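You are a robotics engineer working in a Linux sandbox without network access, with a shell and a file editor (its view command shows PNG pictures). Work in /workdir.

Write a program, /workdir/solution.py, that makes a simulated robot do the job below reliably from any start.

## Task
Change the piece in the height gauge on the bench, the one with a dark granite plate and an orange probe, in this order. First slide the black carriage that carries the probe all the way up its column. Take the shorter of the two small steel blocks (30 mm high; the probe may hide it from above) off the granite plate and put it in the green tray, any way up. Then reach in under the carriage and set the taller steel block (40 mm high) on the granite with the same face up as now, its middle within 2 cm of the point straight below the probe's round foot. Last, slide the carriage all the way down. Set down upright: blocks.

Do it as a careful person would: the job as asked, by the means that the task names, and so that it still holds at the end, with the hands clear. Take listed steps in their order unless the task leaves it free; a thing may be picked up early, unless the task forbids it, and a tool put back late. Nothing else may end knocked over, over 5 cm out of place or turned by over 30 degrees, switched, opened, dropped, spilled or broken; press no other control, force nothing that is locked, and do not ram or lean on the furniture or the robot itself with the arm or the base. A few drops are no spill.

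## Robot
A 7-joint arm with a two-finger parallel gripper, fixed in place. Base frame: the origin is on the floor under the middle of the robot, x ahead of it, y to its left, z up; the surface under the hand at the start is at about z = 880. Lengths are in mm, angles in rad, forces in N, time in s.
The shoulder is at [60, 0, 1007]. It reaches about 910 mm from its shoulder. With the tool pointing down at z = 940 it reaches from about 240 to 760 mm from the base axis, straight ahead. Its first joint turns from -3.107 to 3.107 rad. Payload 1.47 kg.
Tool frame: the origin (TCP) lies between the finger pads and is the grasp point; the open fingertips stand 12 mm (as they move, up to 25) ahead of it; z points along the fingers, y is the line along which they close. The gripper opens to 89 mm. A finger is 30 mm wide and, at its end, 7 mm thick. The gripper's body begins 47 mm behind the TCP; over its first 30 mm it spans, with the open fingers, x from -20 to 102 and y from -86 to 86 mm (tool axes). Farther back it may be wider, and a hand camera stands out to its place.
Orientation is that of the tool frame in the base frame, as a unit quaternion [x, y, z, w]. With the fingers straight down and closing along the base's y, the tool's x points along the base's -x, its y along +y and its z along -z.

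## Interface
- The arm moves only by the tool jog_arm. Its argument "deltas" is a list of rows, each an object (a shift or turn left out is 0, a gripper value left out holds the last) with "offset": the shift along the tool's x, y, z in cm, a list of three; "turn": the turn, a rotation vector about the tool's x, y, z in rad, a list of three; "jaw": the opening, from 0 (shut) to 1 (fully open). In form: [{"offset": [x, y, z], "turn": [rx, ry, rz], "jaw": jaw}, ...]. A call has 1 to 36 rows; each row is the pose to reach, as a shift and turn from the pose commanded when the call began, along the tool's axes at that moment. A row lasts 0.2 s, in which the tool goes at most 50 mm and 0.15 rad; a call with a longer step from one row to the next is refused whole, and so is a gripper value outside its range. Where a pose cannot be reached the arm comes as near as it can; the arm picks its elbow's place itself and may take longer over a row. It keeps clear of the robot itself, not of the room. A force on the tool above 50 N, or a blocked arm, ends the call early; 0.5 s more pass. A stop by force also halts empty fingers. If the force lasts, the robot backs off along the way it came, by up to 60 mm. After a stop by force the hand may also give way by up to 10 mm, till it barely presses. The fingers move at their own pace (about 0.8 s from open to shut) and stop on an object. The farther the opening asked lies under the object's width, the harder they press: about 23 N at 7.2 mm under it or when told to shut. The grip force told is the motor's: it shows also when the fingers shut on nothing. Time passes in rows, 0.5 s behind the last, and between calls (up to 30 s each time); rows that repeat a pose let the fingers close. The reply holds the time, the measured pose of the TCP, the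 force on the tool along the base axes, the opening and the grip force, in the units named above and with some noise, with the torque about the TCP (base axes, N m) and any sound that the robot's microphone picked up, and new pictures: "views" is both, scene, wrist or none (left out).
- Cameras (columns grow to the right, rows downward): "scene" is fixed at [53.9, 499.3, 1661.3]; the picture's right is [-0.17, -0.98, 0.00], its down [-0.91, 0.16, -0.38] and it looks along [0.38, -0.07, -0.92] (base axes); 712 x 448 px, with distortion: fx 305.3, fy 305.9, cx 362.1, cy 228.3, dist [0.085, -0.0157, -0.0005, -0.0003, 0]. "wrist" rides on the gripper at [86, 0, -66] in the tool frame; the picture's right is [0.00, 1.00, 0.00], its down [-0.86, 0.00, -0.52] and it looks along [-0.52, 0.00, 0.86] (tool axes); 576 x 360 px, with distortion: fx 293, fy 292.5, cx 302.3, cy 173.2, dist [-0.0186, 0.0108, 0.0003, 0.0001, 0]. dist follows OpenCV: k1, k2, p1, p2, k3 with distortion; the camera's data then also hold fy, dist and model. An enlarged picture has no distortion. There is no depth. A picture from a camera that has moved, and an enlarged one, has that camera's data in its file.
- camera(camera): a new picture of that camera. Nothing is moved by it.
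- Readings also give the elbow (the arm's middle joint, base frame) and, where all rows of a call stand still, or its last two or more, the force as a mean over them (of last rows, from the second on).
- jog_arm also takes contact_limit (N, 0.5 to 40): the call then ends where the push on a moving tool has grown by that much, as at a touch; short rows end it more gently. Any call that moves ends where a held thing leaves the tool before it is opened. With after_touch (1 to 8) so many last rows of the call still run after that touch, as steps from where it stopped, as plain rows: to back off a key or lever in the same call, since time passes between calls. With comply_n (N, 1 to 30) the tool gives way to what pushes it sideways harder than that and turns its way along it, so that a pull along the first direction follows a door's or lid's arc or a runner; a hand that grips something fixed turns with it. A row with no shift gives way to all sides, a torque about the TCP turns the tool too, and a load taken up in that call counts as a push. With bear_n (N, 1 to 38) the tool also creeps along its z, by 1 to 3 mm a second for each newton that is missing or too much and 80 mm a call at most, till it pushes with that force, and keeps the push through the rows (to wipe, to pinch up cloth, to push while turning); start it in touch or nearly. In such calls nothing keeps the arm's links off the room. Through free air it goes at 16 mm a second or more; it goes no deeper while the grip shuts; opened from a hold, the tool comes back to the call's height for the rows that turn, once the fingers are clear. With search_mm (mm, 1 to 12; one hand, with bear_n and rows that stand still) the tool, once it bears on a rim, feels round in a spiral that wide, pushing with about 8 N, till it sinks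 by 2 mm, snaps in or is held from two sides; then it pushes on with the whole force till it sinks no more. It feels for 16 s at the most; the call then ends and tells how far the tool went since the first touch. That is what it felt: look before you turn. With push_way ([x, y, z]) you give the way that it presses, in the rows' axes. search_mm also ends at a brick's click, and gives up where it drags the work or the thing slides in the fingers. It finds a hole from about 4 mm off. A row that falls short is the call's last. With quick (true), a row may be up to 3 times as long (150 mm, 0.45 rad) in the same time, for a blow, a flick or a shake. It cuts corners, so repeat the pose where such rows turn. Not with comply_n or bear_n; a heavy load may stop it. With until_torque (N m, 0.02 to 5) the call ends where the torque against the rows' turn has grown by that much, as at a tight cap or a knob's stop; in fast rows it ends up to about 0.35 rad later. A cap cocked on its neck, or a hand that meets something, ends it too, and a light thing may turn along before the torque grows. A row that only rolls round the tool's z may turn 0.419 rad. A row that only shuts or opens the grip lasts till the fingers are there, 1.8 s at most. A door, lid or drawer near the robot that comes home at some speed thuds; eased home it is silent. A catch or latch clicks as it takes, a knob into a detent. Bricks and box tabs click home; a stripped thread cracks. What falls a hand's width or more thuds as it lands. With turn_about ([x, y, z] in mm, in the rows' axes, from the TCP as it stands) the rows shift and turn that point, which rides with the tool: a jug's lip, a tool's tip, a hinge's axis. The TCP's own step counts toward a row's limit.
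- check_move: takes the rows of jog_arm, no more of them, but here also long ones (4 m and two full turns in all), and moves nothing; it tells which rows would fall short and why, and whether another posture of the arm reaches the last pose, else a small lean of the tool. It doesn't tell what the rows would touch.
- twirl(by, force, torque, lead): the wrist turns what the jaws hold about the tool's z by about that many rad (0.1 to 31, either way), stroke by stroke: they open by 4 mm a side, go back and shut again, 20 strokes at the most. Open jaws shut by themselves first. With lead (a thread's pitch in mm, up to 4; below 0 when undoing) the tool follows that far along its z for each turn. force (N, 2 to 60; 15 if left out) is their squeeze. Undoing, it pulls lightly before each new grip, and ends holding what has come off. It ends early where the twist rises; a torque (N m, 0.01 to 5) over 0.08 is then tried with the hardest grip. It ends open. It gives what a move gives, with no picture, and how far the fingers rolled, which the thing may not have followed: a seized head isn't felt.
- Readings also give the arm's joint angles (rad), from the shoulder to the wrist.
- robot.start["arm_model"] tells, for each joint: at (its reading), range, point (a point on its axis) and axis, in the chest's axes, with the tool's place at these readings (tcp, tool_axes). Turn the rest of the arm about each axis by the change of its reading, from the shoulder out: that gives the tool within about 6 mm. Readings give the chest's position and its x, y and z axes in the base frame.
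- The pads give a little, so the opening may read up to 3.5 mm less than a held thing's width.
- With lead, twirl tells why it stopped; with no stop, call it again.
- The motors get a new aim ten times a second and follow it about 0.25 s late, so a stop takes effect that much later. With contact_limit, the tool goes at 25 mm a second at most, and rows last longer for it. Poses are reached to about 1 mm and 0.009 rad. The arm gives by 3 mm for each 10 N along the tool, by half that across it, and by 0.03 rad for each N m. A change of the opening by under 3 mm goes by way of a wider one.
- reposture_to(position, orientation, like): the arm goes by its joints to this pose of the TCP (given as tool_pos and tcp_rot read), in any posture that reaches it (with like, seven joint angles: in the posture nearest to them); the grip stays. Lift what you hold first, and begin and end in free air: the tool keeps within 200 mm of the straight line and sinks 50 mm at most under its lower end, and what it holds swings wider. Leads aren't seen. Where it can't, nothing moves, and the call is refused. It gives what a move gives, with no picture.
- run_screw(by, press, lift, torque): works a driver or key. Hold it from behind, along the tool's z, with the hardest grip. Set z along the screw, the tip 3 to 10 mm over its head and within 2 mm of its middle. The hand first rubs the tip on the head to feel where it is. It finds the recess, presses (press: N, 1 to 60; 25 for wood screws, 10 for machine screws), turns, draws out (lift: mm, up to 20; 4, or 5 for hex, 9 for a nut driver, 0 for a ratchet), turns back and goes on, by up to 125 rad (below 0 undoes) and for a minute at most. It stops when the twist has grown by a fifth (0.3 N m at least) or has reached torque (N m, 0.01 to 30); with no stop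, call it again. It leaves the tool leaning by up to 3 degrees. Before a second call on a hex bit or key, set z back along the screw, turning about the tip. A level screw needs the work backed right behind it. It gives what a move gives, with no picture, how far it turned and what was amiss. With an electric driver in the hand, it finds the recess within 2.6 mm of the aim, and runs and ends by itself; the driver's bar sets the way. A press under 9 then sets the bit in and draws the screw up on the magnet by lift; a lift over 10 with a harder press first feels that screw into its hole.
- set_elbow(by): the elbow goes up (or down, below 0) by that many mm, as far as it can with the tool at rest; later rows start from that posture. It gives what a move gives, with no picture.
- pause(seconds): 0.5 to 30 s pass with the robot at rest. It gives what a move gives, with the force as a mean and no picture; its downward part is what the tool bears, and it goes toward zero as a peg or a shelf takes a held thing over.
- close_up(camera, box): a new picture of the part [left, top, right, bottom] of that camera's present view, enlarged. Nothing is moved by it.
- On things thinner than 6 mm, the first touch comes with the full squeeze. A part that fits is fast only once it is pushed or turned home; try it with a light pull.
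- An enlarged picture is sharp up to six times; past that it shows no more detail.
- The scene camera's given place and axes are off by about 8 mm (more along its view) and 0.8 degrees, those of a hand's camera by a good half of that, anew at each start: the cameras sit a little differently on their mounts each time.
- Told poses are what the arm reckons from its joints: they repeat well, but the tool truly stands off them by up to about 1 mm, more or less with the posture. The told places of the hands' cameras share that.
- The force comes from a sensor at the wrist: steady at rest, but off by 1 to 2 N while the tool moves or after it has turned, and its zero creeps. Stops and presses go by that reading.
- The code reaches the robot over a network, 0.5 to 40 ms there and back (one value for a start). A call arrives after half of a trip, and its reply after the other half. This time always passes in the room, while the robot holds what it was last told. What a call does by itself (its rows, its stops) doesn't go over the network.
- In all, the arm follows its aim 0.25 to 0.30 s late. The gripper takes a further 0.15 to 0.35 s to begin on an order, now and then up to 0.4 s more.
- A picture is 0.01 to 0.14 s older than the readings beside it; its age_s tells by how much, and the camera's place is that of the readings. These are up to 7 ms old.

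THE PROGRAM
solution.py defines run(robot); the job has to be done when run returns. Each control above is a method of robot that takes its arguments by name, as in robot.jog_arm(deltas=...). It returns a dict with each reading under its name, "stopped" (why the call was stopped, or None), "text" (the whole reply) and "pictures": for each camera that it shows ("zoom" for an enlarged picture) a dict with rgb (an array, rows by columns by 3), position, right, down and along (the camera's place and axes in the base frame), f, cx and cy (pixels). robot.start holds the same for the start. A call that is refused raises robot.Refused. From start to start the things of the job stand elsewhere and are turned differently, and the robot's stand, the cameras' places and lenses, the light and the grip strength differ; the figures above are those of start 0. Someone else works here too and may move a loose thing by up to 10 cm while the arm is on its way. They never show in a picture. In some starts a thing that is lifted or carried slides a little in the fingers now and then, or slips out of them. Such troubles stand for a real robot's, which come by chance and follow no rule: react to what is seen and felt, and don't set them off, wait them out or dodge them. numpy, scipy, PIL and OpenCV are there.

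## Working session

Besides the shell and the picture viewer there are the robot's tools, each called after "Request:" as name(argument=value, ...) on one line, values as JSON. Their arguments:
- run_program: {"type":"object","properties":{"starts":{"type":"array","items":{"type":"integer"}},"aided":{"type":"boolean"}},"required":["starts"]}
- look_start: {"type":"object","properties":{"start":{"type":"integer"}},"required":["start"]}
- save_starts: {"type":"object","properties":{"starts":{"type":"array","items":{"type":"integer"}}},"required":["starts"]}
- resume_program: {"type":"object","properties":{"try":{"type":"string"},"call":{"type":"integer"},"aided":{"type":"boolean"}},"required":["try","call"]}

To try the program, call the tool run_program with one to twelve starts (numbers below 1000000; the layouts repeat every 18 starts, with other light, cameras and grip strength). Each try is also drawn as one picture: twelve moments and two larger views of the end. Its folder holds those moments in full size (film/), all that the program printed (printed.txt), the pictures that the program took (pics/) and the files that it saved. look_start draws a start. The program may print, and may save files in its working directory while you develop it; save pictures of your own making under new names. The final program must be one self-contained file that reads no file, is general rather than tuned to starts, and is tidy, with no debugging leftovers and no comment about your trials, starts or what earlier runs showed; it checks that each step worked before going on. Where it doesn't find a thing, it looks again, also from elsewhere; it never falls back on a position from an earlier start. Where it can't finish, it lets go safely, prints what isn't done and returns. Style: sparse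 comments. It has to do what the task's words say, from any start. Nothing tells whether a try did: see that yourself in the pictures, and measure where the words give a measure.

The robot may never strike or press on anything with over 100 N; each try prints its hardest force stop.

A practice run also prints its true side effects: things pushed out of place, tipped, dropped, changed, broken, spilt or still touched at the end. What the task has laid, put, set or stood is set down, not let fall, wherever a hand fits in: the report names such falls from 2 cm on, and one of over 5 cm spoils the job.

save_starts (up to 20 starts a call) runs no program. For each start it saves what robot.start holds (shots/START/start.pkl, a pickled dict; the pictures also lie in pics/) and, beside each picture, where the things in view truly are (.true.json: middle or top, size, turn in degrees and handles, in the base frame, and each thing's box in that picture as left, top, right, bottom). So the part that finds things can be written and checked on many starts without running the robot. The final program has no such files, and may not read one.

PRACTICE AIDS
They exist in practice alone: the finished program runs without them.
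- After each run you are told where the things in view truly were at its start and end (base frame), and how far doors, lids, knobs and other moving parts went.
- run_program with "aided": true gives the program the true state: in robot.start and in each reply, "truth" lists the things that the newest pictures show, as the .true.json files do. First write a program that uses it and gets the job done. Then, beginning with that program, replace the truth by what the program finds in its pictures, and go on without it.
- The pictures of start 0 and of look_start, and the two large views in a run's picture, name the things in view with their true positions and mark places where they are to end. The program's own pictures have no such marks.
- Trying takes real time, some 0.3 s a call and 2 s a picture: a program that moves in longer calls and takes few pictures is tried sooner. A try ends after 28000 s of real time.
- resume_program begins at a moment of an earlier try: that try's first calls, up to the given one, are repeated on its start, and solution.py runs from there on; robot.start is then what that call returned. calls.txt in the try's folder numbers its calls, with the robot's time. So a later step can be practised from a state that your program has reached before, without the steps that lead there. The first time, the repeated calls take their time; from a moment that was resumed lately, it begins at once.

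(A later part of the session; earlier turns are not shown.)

```bash
cd /workdir/dev && cat p_head.py p_shape.py p_arm.py
```

```text
"""Change the piece in the height gauge: carriage up, short block to the tray,
tall block under the probe, carriage down. Lengths in mm, angles in rad."""
from contextlib import suppress
from dataclasses import dataclass, replace
from itertools import chain, combinations, product

import cv2
import numpy as np
from scipy import ndimage
from scipy.optimize import least_squares
from scipy.spatial.transform import Rotation

UP = np.array([0.0, 0.0, 1.0])
BENCH_Z = 880.0
FULL_OPENING = 89.0
CAMERA_PLACE = np.array([86.0, 0.0, -66.0])
CAMERA_AXES = np.array([[0, 1, 0], [-0.856, 0, -0.518], [-0.518, 0, 0.856]]).T

# The gauge's frame: origin on the granite below the probe, x toward the column, y to the left.
PLATE_FRONT, PLATE_BACK, PLATE_HALF, PLATE_HEIGHT = -230.0, 140.0, 140.0, 50.0
COLUMN_X = 80.0
TRAVEL = 90.0
FOOT_RADIUS = 22.0
# Heights on the carriage, counted from the probe's foot when that hangs free.
PROBE_LOW, PROBE_HIGH, PROBE_RADIUS = 78.0, 170.0, 18.0
HANDLE_Z, HANDLE_Y, HANDLE_RADIUS = 130.0, 78.0, 8.0

# Each block's length, width and height: upright first, then lying on a side.
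SHORT = ((35, 30, 30), (30, 30, 35))
TALL = ((35, 30, 40), (40, 35, 30), (40, 30, 35))
TRAY, TRAY_WALL, TRAY_FLOOR = (250, 250, 50), 16.0, 4.0
STAGE = (-140.0, 0.0, 0.0)  # open granite in front of the probe, where the grip is changed
REACH_TILT = np.radians(42)
ORANGE, GREEN = ((13, 36), 0.55), ((115, 175), 0.22)  # hues and least saturation


class Failed(Exception):
    """A step could not be done."""


# ---------------------------------------------------------------- geometry

def unit(v):
    return v / np.linalg.norm(v, axis=-1, keepdims=True)


def wrap(angle, period=2 * np.pi):
    return (angle + period / 2) % period - period / 2


def level(heading):
    return np.array([np.cos(heading), np.sin(heading), 0.0])


def bearing(v):
    return np.arctan2(v[1], v[0])


def turned(vector):
    return Rotation.from_rotvec(vector).as_matrix()


def turn_of(matrix):
    return Rotation.from_matrix(matrix).as_rotvec()


def tool_axes(heading, tilt=0.0, roll=0.0):
    """Fingers leaning from straight down toward heading; with no roll the camera trails."""
    z = level(heading) * np.sin(tilt) - UP * np.cos(tilt)
    x = -level(heading) * np.cos(tilt) - UP * np.sin(tilt)
    return np.column_stack([x, np.cross(z, x), z]) @ turned(UP * roll)


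@dataclass
class Thing:
    """Something that stands level: the middle of its foot, its turn and its size."""
    foot: np.ndarray
    yaw: float
    size: tuple = (0.0, 0.0, 0.0)

    def world(self, points):
        return self.foot + np.asarray(points, float) @ turned(UP * self.yaw).T

    def local(self, points):
        return (np.asarray(points, float) - self.foot) @ turned(UP * self.yaw)

    @property
    def middle(self):
        return self.foot + UP * self.size[2] / 2


@dataclass
class Grasp:
    """A way to hold a block: from above, or leaning so that the hand fits under the probe."""
    turn: float
    tilt: float
    behind: float
    height: float
    opening: float

    def pose(self, block):
        heading = block.yaw + self.turn
        return (block.foot - level(heading) * self.behind + UP * self.height,
                tool_axes(heading, self.tilt))

    def way_out(self, pos, rot):
        """The poses just clear of the block and, farther out, with a good view of it."""
        back = level(bearing(rot[:, 0]))
        steps = ((50, 15), (80, 80)) if self.tilt else ((0, 55), (10, 110))
        return [(pos + back * out + UP * up, rot) for out, up in steps]


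def finger_reach(opening):
    """How far the fingertips stand ahead of the TCP; they swing forward as they shut."""
    return np.sqrt(54.7 ** 2 - (opening / 2 - 9.5) ** 2) - 30.0


def lattice(low, high, spacing):
    axes = [np.linspace(a, b, int(np.ceil(abs(b - a) / spacing)) + 1) for a, b in zip(low, high)]
    return np.stack(np.meshgrid(*axes, indexing="ij"), -1).reshape(-1, len(axes))


def finger_boxes(opening):
    tip, half = finger_reach(opening), opening / 2
    return [((-x, side * inner, back), (x, side * outer, front))
            for side in (-1, 1)
            for x, inner, outer, back, front in ((16, half, half + 7, tip - 42, tip),
                                                 (9, half + 7, half + 14, tip - 42, tip - 9),
                                                 (15, half, half + 18, -50, tip - 42),
                                                 (7, half + 18, 58 + 0.63 * half, -80, tip - 62))]


def hand_points(opening):
    """Points of the hand in the tool frame: fingers, body, side box, wrist and camera."""
    points = [lattice(low, high, 7) for low, high in finger_boxes(opening)]
    for z in np.linspace(-48, -160, 15):
        part = (-48 - z) / 112
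        points.append(lattice((-21 - 17 * part, -53, z), (30 + 8 * part, 53, z), 12))
    points.append(lattice((-58, -18, -125), (-35, 18, -84), 9))
    points.append(lattice((-42, -55, -290), (42, 55, -160), 22))
    for low, high in (((-21, -15, -35), (21, 15, -8)), ((-10, 10, -40), (10, 75, -25))):
        points.append(CAMERA_PLACE + lattice(low, high, 9) @ CAMERA_AXES.T)
    return np.vstack(points)


def slab(low, high):
    return np.r_[np.add(low, high) / 2, np.subtract(high, low) / 2, 0.0]


def post(x, y, radius, low, high):
    return np.array([x, y, (low + high) / 2, 0.0, 0.0, (high - low) / 2, radius])


def distance_to(solids, points):
    """Each point's distance from the nearest of the slabs and posts."""
    solids = np.array(solids)
    x, y, z = (np.abs(points[:, k:k + 1] - solids[:, k]) - solids[:, k + 3] for k in range(3))

    def outside(a, b):
        return np.hypot(np.maximum(a, 0), np.maximum(b, 0)) + np.minimum(np.maximum(a, b), 0)

    return outside(outside(x, y) - solids[:, 6], z).min(1)


def gauge_solids(lift):
    """The gauge and its surroundings; surfaces to grasp on are sunk, as fingers go near them."""
    return [slab((-2000, -2000, -200), (2000, 2000, -PLATE_HEIGHT - 5)),
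            slab((PLATE_FRONT, -PLATE_HALF, -100), (PLATE_BACK, PLATE_HALF, -5)),
            slab((PLATE_BACK, -600, -100), (500, 600, 300)),  # the display and all else behind
            post(COLUMN_X, 0, 31, 0, 16), post(COLUMN_X, 0, 18, 0, 335),
            post(COLUMN_X, -42, 9, 0, lift + 125),  # the gas spring
            post(0, 0, FOOT_RADIUS, lift, lift + 5), post(0, 0, 4, lift, lift + PROBE_LOW),
            post(0, 0, PROBE_RADIUS, lift + PROBE_LOW, lift + PROBE_HIGH),
            slab((0, -13, lift + 113), (COLUMN_X, 13, lift + 147)),
            slab((COLUMN_X - 27, -27, lift + 100), (COLUMN_X + 27, 27, lift + 160)),
            slab((COLUMN_X - 9, 0, lift + HANDLE_Z - 9), (COLUMN_X + 9, 102, lift + HANDLE_Z + 9))]


def tray_solids():
    half, inner = TRAY[0] / 2, TRAY[0] / 2 - TRAY_WALL
    return [slab((*low, 0), (*high, TRAY[2]))
            for low, high in (((-half, -half), (-inner, half)), ((inner, -half), (half, half)),
                              ((-half, -half), (half, -inner)), ((-half, inner), (half, half)))]


def between(start, end, step):
    """Poses along a straight line, without its start."""
    shift, turn = end[0] - start[0], turn_of(end[1] @ start[1].T)
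    count = int(max(np.linalg.norm(shift) / step, np.linalg.norm(turn) / 0.11)) + 1
    return [(start[0] + shift * s, turned(turn * s) @ start[1])
            for s in np.arange(1, count + 1) / count]


def camera_pose(target, rot, distance):
    """The tool's pose with these axes that has target in the middle of the hand camera's view."""
    return target - rot @ (CAMERA_PLACE + CAMERA_AXES[:, 2] * distance), rot


# ---------------------------------------------------------------- the arm

class Arm:
    """Moves the tool to poses in the base frame and keeps the latest readings."""

    def __init__(self, robot):
        self.robot = robot
        model = robot.start["arm_model"]
        chest = np.array(robot.start["chest position"])
        axes = np.array(robot.start["chest axes"])
        self.zero = np.array(model["at"])
        self.limits = np.array(model["range"]).T
        self.joint_points = chest + np.array(model["point"]) @ axes
        self.joint_axes = unit(np.array(model["axis"]) @ axes)
        self.zero_pos = chest + np.array(model["tcp"]) @ axes
        self.zero_rot = (np.array(model["tool_axes"]) @ axes).T
        self.shoulder = self.joint_points[0]
        self.note(robot.start)

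    def note(self, reply, asked_rot=None):
        self.pos = np.array(reply["tool_pos"], float)
        self.rot = self.measured_rot = Rotation.from_quat(reply["tcp_rot"]).as_matrix()
        # Rows count from the commanded axes, so keep those while the tool has followed them.
        if asked_rot is not None and np.linalg.norm(turn_of(asked_rot @ self.rot.T)) < 0.012:
            self.rot = asked_rot
        self.joints = np.array(reply["joint angles"])
        self.force = np.array(reply["force"])
        self.opening = reply["opening"]
        self.elbow = np.array(reply["elbow"])
        return reply["stopped"]

    def forward(self, joints):
        rot, shift, points, axes = np.eye(3), np.zeros(3), [], []
        turns = turned(self.joint_axes * (joints - self.zero)[:, None])
        for point, axis, turn in zip(self.joint_points, self.joint_axes, turns):
            points.append(rot @ point + shift)
            axes.append(rot @ axis)
            shift = shift + rot @ (point - turn @ point)
            rot = rot @ turn
        return rot @ self.zero_pos + shift, rot @ self.zero_rot, np.array(points), np.array(axes)

    def reaches(self, pos, rot, bend=0.7):
        """Whether the arm gets to a pose with its elbow still bent by this much."""
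        azimuth, *_, spin = self.coordinates(pos, rot)
        joints = np.array([azimuth, 0.2, 0.0, 1.4, 0.0, 1.2, -0.85 * spin])
        for _ in range(60):
            at, axes_now, points, axes = self.forward(joints)
            error = np.r_[(pos - at) / 300, turn_of(rot @ axes_now.T)]
            if np.abs(error).max() < 1e-3:
                return joints[3] > bend
            jacobian = np.vstack([np.cross(axes, at - points).T / 300, axes.T])
            step = jacobian.T @ np.linalg.solve(jacobian @ jacobian.T + 1e-3 * np.eye(6), error)
            step *= min(1.0, 0.3 / np.abs(step).max())
            joints = np.clip(joints + step, self.limits[0] + 0.1, self.limits[1] - 0.1)
        return False

    def coordinates(self, pos, rot):
        """A pose as azimuth, radius and height round the shoulder, the tool's lean and its spin."""
        out = pos - self.shoulder
        rot = turned(-UP * bearing(out)) @ rot
        axis = np.cross(-UP, rot[:, 2])
        lean = axis / np.sinc(np.arccos(np.clip(-rot[2, 2], -1, 1)) / np.pi)
        spin = bearing(turned(-lean) @ rot[:, 0])
        return np.array([bearing(out), np.hypot(*out[:2]), pos[2], lean[0], lean[1], spin])

    def pose(self, coordinates):
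        azimuth, radius, height, lean_x, lean_y, spin = coordinates
        pos = self.shoulder * [1, 1, 0] + level(azimuth) * radius + UP * height
        return pos, turned(UP * azimuth) @ turned([lean_x, lean_y, 0]) @ tool_axes(spin + np.pi)

    def arc(self, start, end):
        """Poses that lead round the shoulder without spinning the wrist through its end stop."""
        first, last = self.coordinates(*start), self.coordinates(*end)
        if abs(first[5]) > 2.2 and first[5] * (self.joints[4] + self.joints[6]) > 0:
            first[5] -= np.sign(first[5]) * 2 * np.pi
        if abs(last[5]) > 3.0 and first[5] * last[5] < 0:
            last[5] -= np.sign(last[5]) * 2 * np.pi
        fine = [self.pose(first + (last - first) * s) for s in np.linspace(0, 1, 21)]
        rows = max(max(np.linalg.norm(b[0] - a[0]) / 38, np.linalg.norm(turn_of(b[1] @ a[1].T)) / 0.12)
                   for a, b in zip(fine, fine[1:]))
        count = int(rows * 20) + 1
        return [self.pose(first + (last - first) * k / count) for k in range(1, count + 1)]

    def follow(self, poses, **options):
        """Runs through poses, one a row; returns why the arm stopped early, or None."""
        while poses:
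            if (np.linalg.norm(poses[0][0] - self.pos) > 49
                    or np.linalg.norm(turn_of(poses[0][1] @ self.rot.T)) > 0.149):
                return "the arm fell short of its path"
            part, poses = poses[:36], poses[36:]
            while np.linalg.norm([turn_of(self.rot.T @ rot) for _, rot in part], axis=1).max() > 2.9:
                poses.insert(0, part.pop())
            rows = [{"offset": (self.rot.T @ (pos - self.pos) / 10).tolist(),
                     "turn": turn_of(self.rot.T @ rot).tolist()} for pos, rot in part]
            stopped = self.note(self.robot.jog_arm(deltas=rows, **options), part[-1][1])
            DBG("jog", len(rows), options, self.pos, "err", self.pos - part[-1][0], np.linalg.norm(turn_of(part[-1][1] @ self.measured_rot.T)).round(3), "q", self.joints, "F", self.force, self.opening, stopped)
            if stopped:
                return stopped
        return None

    def through(self, poses, step=25.0, **options):
        corners = [(self.pos, self.rot), *poses]
        return self.follow([pose for a, b in zip(corners, corners[1:]) for pose in between(a, b, step)],
                           **options)

    def settle(self, pos, rot):
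        """Takes out what is left between the tool and a pose that it was sent to."""
        for _ in range(3):
            miss, skew = np.linalg.norm(pos - self.pos), np.linalg.norm(turn_of(rot @ self.rot.T))
            if miss > 25 or skew > 0.2:
                raise Failed("the arm did not reach a pose")
            if miss < 1.3 and skew < 0.006:
                return
            self.through([(pos, rot)])

    def grip(self, opening):
        rows = [{"jaw": float(min(1.0, opening / FULL_OPENING))}] * 2
        self.note(self.robot.jog_arm(deltas=rows), self.rot)
        DBG("grip", opening, self.opening, self.pos, self.force)
```

```bash
cd /workdir/dev && cat p_see.py
```

```text
# ---------------------------------------------------------------- pictures

class View:
    """A picture freed of distortion, with its camera."""

    def __init__(self, picture, mount=np.zeros(6), arm=None):
        self.focal = np.array([picture["f"], picture.get("fy", picture["f"])])
        self.centre = np.array([picture["cx"], picture["cy"]])
        self.rgb = np.ascontiguousarray(picture["rgb"])
        self.extent = np.array(self.rgb.shape[1::-1])
        if picture.get("dist") is not None:
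            lens = np.vstack([np.column_stack([np.diag(self.focal), self.centre]), UP])
            maps = cv2.initUndistortRectifyMap(lens, np.array(picture["dist"], float), None, lens,
                                               self.rgb.shape[1::-1], cv2.CV_32FC1)
            self.rgb = cv2.remap(self.rgb, *maps, cv2.INTER_CUBIC, borderMode=cv2.BORDER_REPLICATE)
        self.told_place = np.array(picture["position"], float)
        self.told_axes = np.column_stack([picture[key] for key in ("right", "down", "along")])
        self.remount(mount)
        covered = np.zeros(self.rgb.shape[:2], np.uint8)
        if arm is not None:
            self.tool_pos, self.tool_rot, self.opening = arm.pos, arm.measured_rot, arm.opening
            for low, high in finger_boxes(arm.opening):
                spots = self.pixels(arm.pos + lattice(low, high, 100) @ self.tool_rot.T)
                cv2.fillConvexPoly(covered, cv2.convexHull(spots.astype(np.int32)), 1)
        self.clear = cv2.distanceTransform(1 - covered, cv2.DIST_L2, 3) > 0.02 * self.focal[0]
        self.clear[[0, -1]] = self.clear[:, [0, -1]] = False
        self.edge_fields = {}

    def remount(self, mount):
        self.place = self.told_place + self.told_axes @ mount[:3]
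        self.axes = self.told_axes @ turned(mount[3:])

    def depth(self, points):
        return (points - self.place) @ self.axes[:, 2]

    def pixels(self, points):
        seen = (points - self.place) @ self.axes
        return seen[..., :2] / np.maximum(seen[..., 2:], 5.0) * self.focal + self.centre

    def rays(self, pixels):
        flat = (pixels - self.centre) / self.focal
        return flat @ self.axes[:, :2].T + self.axes[:, 2]

    def on_level(self, pixels, height):
        rays = self.rays(pixels)
        return self.place + rays * (height - self.place[2]) / np.minimum(rays[..., 2:], -1e-3)

    def pick(self, image, pixels):
        column, row = np.moveaxis(np.clip(np.rint(pixels), 0, self.extent - 1).astype(int), -1, 0)
        return image[row, column]

    def shows(self, points):
        return self.pick(self.clear, self.pixels(points)) & (self.depth(points) > 30)

    def coloured(self, hues, saturation):
        rgb = cv2.GaussianBlur(self.rgb, (0, 0), 0.7).astype(np.float32)
        grey = rgb[(rgb.min(2) > 0.7 * rgb.max(2)) & (rgb.max(2) > 50) & (rgb.max(2) < 245)]
        if len(grey) > 20000:
            rgb *= grey.mean() / grey.mean(0)
        hue, sat, value = cv2.split(cv2.cvtColor(rgb, cv2.COLOR_RGB2HSV))
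        return (hue > hues[0]) & (hue < hues[1]) & (sat > saturation) & (sat * value > 18)

    def edges(self, blur):
        """Edge strength from 0 to 1 at twice the gradient's angle, spread over blur pixels."""
        if not self.edge_fields:
            image = np.sqrt(self.rgb.astype(np.float32) + 10)
            image = cv2.GaussianBlur(image, (0, 0), 1.0) - cv2.GaussianBlur(image, (0, 0), 6.0)
            dy, dx = np.gradient(image, axis=(0, 1))
            field = np.dstack([(dx * dx - dy * dy).sum(2), (2 * dx * dy).sum(2)])
            energy = (dx * dx + dy * dy).sum(2)
            around = cv2.GaussianBlur(energy, (0, 0), 3.0)
            grain = np.percentile(around, 15) + 1e-5
            self.edge_fields[0] = field / (0.5 * energy + 1.5 * around + 2 * grain)[..., None]
        blur = max(0.5, round(2 * blur) / 2)
        if blur not in self.edge_fields:
            spread = cv2.GaussianBlur(self.edge_fields[0], (0, 0), blur)
            self.edge_fields[blur] = spread * np.float32(np.hypot(1, blur / 1.5))
        return self.edge_fields[blur]

    def edge_support(self, starts, ends, slack, samples, of_hand=False):
        """For lines in space: how well edges follow each, its length and the share in view."""
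        first, last = self.pixels(starts).astype(np.float32), self.pixels(ends).astype(np.float32)
        field = self.edges(slack * self.focal[0] / max(np.median(self.depth(starts)), 80))
        dx, dy = np.moveaxis(last - first, -1, 0)
        square = dx * dx + dy * dy + 1e-6
        total, seen = 0.0, 0.0
        for part in (np.arange(samples, dtype=np.float32) + 0.5) / samples:
            spots = first + (last - first) * part
            shown = self.pick(self.clear, spots) | of_hand
            total = total + cv2.remap(field, spots, None, cv2.INTER_LINEAR) * shown[..., None]
            seen = seen + shown
        support = (total[..., 0] * (dy * dy - dx * dx) - total[..., 1] * 2 * dx * dy) / square
        return support / np.maximum(seen, 1), np.sqrt(square), seen / samples


def climb(score, start, steps, slacks):
    """Pattern search for the best score(candidates, slack), with steps that shrink with slack."""
    best = np.array(start, float)
    pattern = lattice(-np.sign(steps), np.sign(steps), 1) * steps
    for slack in slacks:
        for scale in (slack, slack / 3):
            for _ in range(12):
                scores = score(best + pattern * scale, slack)
                if scores.max() <= scores[len(pattern) // 2]:
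                    break
                best = best + pattern[scores.argmax()] * scale
    return best, scores.max()


BOX_CORNERS = np.array([[x, y, z] for z in (0, 1)
                        for x, y in ((0.5, -0.5), (0.5, 0.5), (-0.5, 0.5), (-0.5, -0.5))])
BOX_EDGES = np.array([(k + a, (k + step) % 4 + b)
                      for a, b, step in ((4, 4, 1), (0, 0, 1), (0, 4, 0)) for k in range(4)])


def placed(points, poses):
    """Points of a thing at each of the poses (x, y, z, yaw)."""
    cos, sin = np.cos(poses[:, 3:4]), np.sin(poses[:, 3:4])
    x, y, z = points.T
    return poses[:, None, :3] + np.stack([cos * x - sin * y, sin * x + cos * y, 0 * cos + z], -1)


def box_score(views, poses, size, slack, samples=10):
    """How well the pictures show the near edges of a box at each of the poses."""
    corners = placed(BOX_CORNERS * size, poses)
    starts, ends = corners[:, BOX_EDGES[:, 0]], corners[:, BOX_EDGES[:, 1]]
    sides = (starts[:, 4:8] + ends[:, 4:8]) / 2
    total = 0.0
    for view in views:
        facing = ((sides - poses[:, None, :3]) * (view.place - sides)).sum(2) > 0
        visible = np.hstack([np.ones_like(facing), facing, facing | np.roll(facing, 1, axis=1)])
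        support, length, seen = view.edge_support(starts, ends, slack, samples)
        weight = np.minimum(length * view.depth(poses[:, None, :3]) / view.focal[0], 20) * visible
        support = 1 - np.exp(-4 * np.maximum(support, -0.1))
        total = total + ((support * weight * seen).sum(1)
                         / np.maximum((weight * seen).sum(1), 0.9 * weight.sum(1) + 1))
    return total / len(views)


def fit_block(views, guess, slacks=(2.0, 1.0, 0.5)):
    """The block near a guess, either way round, with its score."""
    fits = [climb(lambda poses, slack: box_score(views, poses, guess.size, slack),
                  [*guess.foot, guess.yaw + turn], np.array([1, 1, 0, 0.05]), slacks)
            for turn in (0, np.pi / 2)]
    pose, score = max(fits, key=lambda fit: fit[1])
    return score, Thing(pose[:3], pose[3], guess.size)


def search_blocks(view, feet, size, slack=2.0, count=6):
    """The likeliest places among feet for a block in one picture, the best first."""
    feet = feet[view.shows(feet + UP * size[2] / 2)]
    if not len(feet):
        return []
    yaws = np.arange(0, np.pi, np.pi / 15)
    scores = np.vstack([np.column_stack([
        box_score([view], np.column_stack([part, np.full(len(part), yaw)]), size, slack, 4)
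        for yaw in yaws]) for part in np.array_split(feet, len(feet) // 4000 + 1)])
    found, best = [], scores.max(1)
    while len(found) < count and best.max() > 0.2:
        k = best.argmax()
        guess = Thing(feet[k], yaws[scores[k].argmax()], size)
        found.append(fit_block([view], guess, (slack, slack / 2)))
        best[np.linalg.norm(feet - feet[k], axis=1) < 5 * slack] = -1
    return sorted(found, key=lambda fit: -fit[0])


def ring(radius, height, count=16):
    angles = np.linspace(0, 2 * np.pi, count + 1)
    return np.column_stack([radius * np.cos(angles), radius * np.sin(angles), 0 * angles + height])


def probe_sightings(view):
    """Orange patches shaped like the probe, as (likeness, middle), the best first."""
    mask = view.coloured(*ORANGE).astype(np.uint8)
    count, labels, stats, middles = cv2.connectedComponentsWithStats(
        cv2.morphologyEx(mask, cv2.MORPH_OPEN, np.ones((3, 3), np.uint8)))
    half = (PROBE_HIGH - PROBE_LOW) / 2
    body = np.vstack([ring(PROBE_RADIUS, -half), ring(PROBE_RADIUS, half)])
    found = []
    for k in range(1, count):
        middle = view.on_level(middles[k], BENCH_Z + PLATE_HEIGHT + TRAVEL / 2 + PROBE_LOW + half)
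        if stats[k, cv2.CC_STAT_AREA] < 40 or not 350 < np.hypot(*middle[:2]) < 1000:
            continue
        outline = np.zeros_like(mask)
        cv2.fillConvexPoly(outline, cv2.convexHull(view.pixels(middle + body).astype(np.int32)), 1)
        patch, outline = labels == k, (outline > 0) & view.clear
        likeness = (patch & outline).sum() / (patch | outline).sum()
        if likeness > 0.35:
            found.append((likeness, middle))
    return sorted(found, key=lambda sighting: -sighting[0])


def gauge_score(views, states, slack, plate_share=0.5):
    """How well the pictures show the gauge in each state (x, y, z, yaw, carriage height)."""
    plate = np.array([[PLATE_FRONT, -PLATE_HALF, 0], [PLATE_FRONT, PLATE_HALF, 0],
                      [PLATE_BACK, PLATE_HALF, 0], [PLATE_BACK, -PLATE_HALF, 0]])
    plate -= 2 * np.sign(plate)  # the chamfer
    plate = np.stack([plate, np.roll(plate, 1, axis=0)])
    usual = np.median(states, axis=0)
    raised = states[:, :4] + states[:, 4:] * [0, 0, 1, 0]
    total = 0.0
    for view in views:
        eye = Thing(usual[:3] + UP * usual[4], usual[3]).local(view.place)
        lines = []
        for ends, radius in ((np.array([UP * PROBE_LOW, UP * PROBE_HIGH]), PROBE_RADIUS),
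                             (np.array([[COLUMN_X, y, HANDLE_Z] for y in (35, 98)]), HANDLE_RADIUS)):
            side = unit(np.cross(ends[1] - ends[0], eye - ends[0])) * radius
            lines += [ends + side, ends - side]
        for height, near in ((PROBE_LOW, 1), (PROBE_HIGH, -1)):
            rim = ring(PROBE_RADIUS - 1, height)
            lines += [np.array([a, b]) for a, b in zip(rim, rim[1:])
                      if near * (a + b)[:2] @ eye[:2] > 0]
        for (starts, ends), poses, share in ((plate, states, plate_share),
                                             (np.stack(lines, 1), raised, 1 - plate_share)):
            support, length, seen = view.edge_support(placed(starts, poses), placed(ends, poses),
                                                      slack, 16)
            total = total + share * (support * length * seen).sum(1) / ((length * seen).sum(1) + 20)
    return total / len(views)


def fit_gauge(views, gauge, lift, slacks):
    state, score = climb(lambda states, slack: gauge_score(views, states, slack),
                         [*gauge.foot, gauge.yaw, lift], np.array([1, 1, 0, 0.006, 1]), slacks)
    return score, Thing(state[:3], state[3]), state[4]


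def search_gauge(views, near):
    """The gauge whose probe stands about here, with its score and its carriage's height."""
    across, aims = [], []
    for view in views:
        for _, middle in probe_sightings(view):
            if np.linalg.norm(middle - near) < 150:
                ray = unit(middle - view.place)
                across.append(np.eye(3) - np.outer(ray, ray))
                aims.append(across[-1] @ view.place)
                break
    if len(across) < 2:
        return 0.0, None, None
    probe = np.linalg.solve(sum(across), sum(aims))
    foot = np.r_[probe[:2], BENCH_Z + PLATE_HEIGHT]
    lift = probe[2] - foot[2] - (PROBE_LOW + PROBE_HIGH) / 2
    states = np.array([[*foot, yaw, lift] for yaw in np.radians(np.arange(-180, 180))])
    yaw = states[gauge_score(views, states, 8.0, plate_share=1.0).argmax(), 3]
    return fit_gauge(views, Thing(foot, yaw), lift, (8.0,))


def finger_shift(views):
    """How far the fingertips appear from where they are, along the tool's axes."""
    def score(shifts, slack):
        total = 0.0
        for view in views:
            tip, half = finger_reach(view.opening), view.opening / 2 + 1
            lines = np.array([[(x0, side * y0, z0), (x1, side * y1, z1)] for side in (-1, 1)
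                              for x0, y0, z0, x1, y1, z1 in (
                                  (11, half, tip, -11, half, tip),
                                  (-16, half, tip - 5, -16, half, tip - 22),
                                  (14.6, half + 1, tip - 1.3, 14.6, half + 5, tip - 1.3))])
            starts, ends = (view.tool_pos + (lines[:, k] + shifts[:, None]) @ view.tool_rot.T
                            for k in (0, 1))
            total = total + view.edge_support(starts, ends, slack, 10, of_hand=True)[0].mean(1)
        return total / len(views)

    shifts = lattice((-12, -12, -12), (12, 12, 12), 1.5)
    shift, support = climb(score, shifts[score(shifts, 0.8).argmax()], np.ones(3), (0.6, 0.2))
    DBG("fingers", shift, support)
    return shift if support > 0.2 else None


def calibrate(views, gauge):
    """How the hand camera sits on its mount, and the granite's height, from its grain."""
    ground = gauge.world(lattice((PLATE_FRONT, -PLATE_HALF, 0), (PLATE_BACK, PLATE_HALF, 0), 1.0))
    ground = ground.reshape(int(PLATE_BACK - PLATE_FRONT) + 1, -1, 3)
    maps = []
    for view in views:
        spots = view.pixels(ground).astype(np.float32)
        flat = cv2.remap(np.log(view.rgb.mean(2, dtype=np.float32) + 10), spots, None, cv2.INTER_CUBIC)
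        grain = cv2.GaussianBlur(flat, (0, 0), 1.3) - cv2.GaussianBlur(flat, (0, 0), 5)
        grain /= np.sqrt(cv2.GaussianBlur(grain * grain, (0, 0), 6)) + 1e-3
        maps.append(grain * view.shows(ground))
    half, reach, pairs = 18, 22, []
    for a, b in combinations(range(len(views)), 2):
        padded, matches = np.pad(maps[b], reach), []
        for i, j in lattice((26, 26), np.array(maps[a].shape) - 27, 24).astype(int):
            patch = maps[a][i - half:i + half + 1, j - half:j + half + 1]
            if not patch.all():
                continue
            fit = cv2.matchTemplate(padded[i - half:i + half + 2 * reach + 1,
                                           j - half:j + half + 2 * reach + 1],
                                    patch, cv2.TM_CCOEFF_NORMED)
            row, column = np.unravel_index(fit.argmax(), fit.shape)
            if fit.max() > 0.6 and 0 < row < 2 * reach and 0 < column < 2 * reach:
                fine = [0.5 * (low - high) / (low - 2 * peak + high - 1e-9) for low, peak, high in
                        (fit[row - 1:row + 2, column], fit[row, column - 1:column + 2])]
                shift = turned(UP * gauge.yaw) @ [row - reach + fine[0], column - reach + fine[1], 0]
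                matches.append((views[a].pixels(ground[i, j]), views[b].pixels(ground[i, j] + shift)))
        if len(matches) >= 8:
            pairs.append((views[a], views[b], *np.array(matches).transpose(1, 0, 2)))
    if len(pairs) < 2:
        return None
    first, shift = views[0], finger_shift(views)
    if shift is None:
        return None
    tips = np.array([[0, side * first.opening / 2, finger_reach(first.opening)] for side in (-1, 1)])
    tips = first.tool_pos + tips @ first.tool_rot.T
    tips_seen = first.pixels(tips + first.tool_rot @ shift)

    def misfit(state):
        for view in views:
            view.remount(state[:6])
        gaps = [(a.on_level(in_a, state[6]) - b.on_level(in_b, state[6]))[:, :2].ravel()
                for a, b, in_a, in_b in pairs]
        tip_gaps = np.tile((first.pixels(tips) - tips_seen).ravel() / 3, 20)
        return np.concatenate([*gaps, tip_gaps, state[:3] / 4, state[3:6] / 0.008])

    result = least_squares(misfit, [0, 0, 0, 0, 0, 0, gauge.foot[2]], loss="soft_l1", f_scale=0.5,
                           x_scale=[1, 1, 1, 0.002, 0.002, 0.002, 1])
    error = np.median(np.abs(misfit(result.x)))
    DBG("calib", [len(p[2]) for p in pairs], result.x[:3], np.degrees(result.x[3:6]), result.x[6], error)
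    return (result.x[:6], result.x[6]) if error < 1.0 else None


def fit_tray(view, bench):
    """The green tray in a picture, with the share of its outline that was seen."""
    mask = cv2.morphologyEx((view.coloured(*GREEN) & view.clear).astype(np.uint8),
                            cv2.MORPH_OPEN, np.ones((3, 3), np.uint8))
    corners = (BOX_CORNERS * TRAY) * np.where(BOX_CORNERS[:, 2:], 1.0, 0.95)
    inner = ndimage.binary_erosion(view.clear, iterations=3)
    best = (0.0, None)
    for contour in cv2.findContours(mask, cv2.RETR_EXTERNAL, cv2.CHAIN_APPROX_NONE)[0]:
        border = contour[:, 0].astype(float)
        spread = view.on_level(border, bench + TRAY[2])[:, :2].astype(np.float32)
        middle, _, angle = cv2.minAreaRect(spread)
        border = border[view.pick(inner, border)]
        if cv2.contourArea(spread) < 15000 or np.hypot(*middle) > 950 or len(border) < 40:
            continue

        def outline(pose):
            spots = view.pixels(Thing(np.r_[pose[:2], bench], pose[2]).world(corners))
            return spots[cv2.convexHull(spots.astype(np.float32), returnPoints=False)[:, 0]]

        def misfit(pose):
            hull = outline(pose)
            normals = unit(np.roll(hull, -1, axis=0) - hull)[:, ::-1] * [1, -1]
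            return ((border[:, None] - hull) * normals).sum(2).max(1)

        for turn in (0, 0.5, 1.0):
            pose = [*middle, np.radians(angle) + turn]
            for scale in (10, 2):
                pose = least_squares(misfit, pose, loss="cauchy", f_scale=scale,
                                     x_scale=[1, 1, 0.01], max_nfev=40).x
            round_it = np.abs(np.diff(outline(pose), axis=0, append=outline(pose)[:1])).max(1).sum()
            share = (np.abs(misfit(pose)) < 3).sum() / round_it
            if share > best[0]:
                best = (share, Thing(np.r_[pose[:2], bench], pose[2], TRAY))
    return best
```

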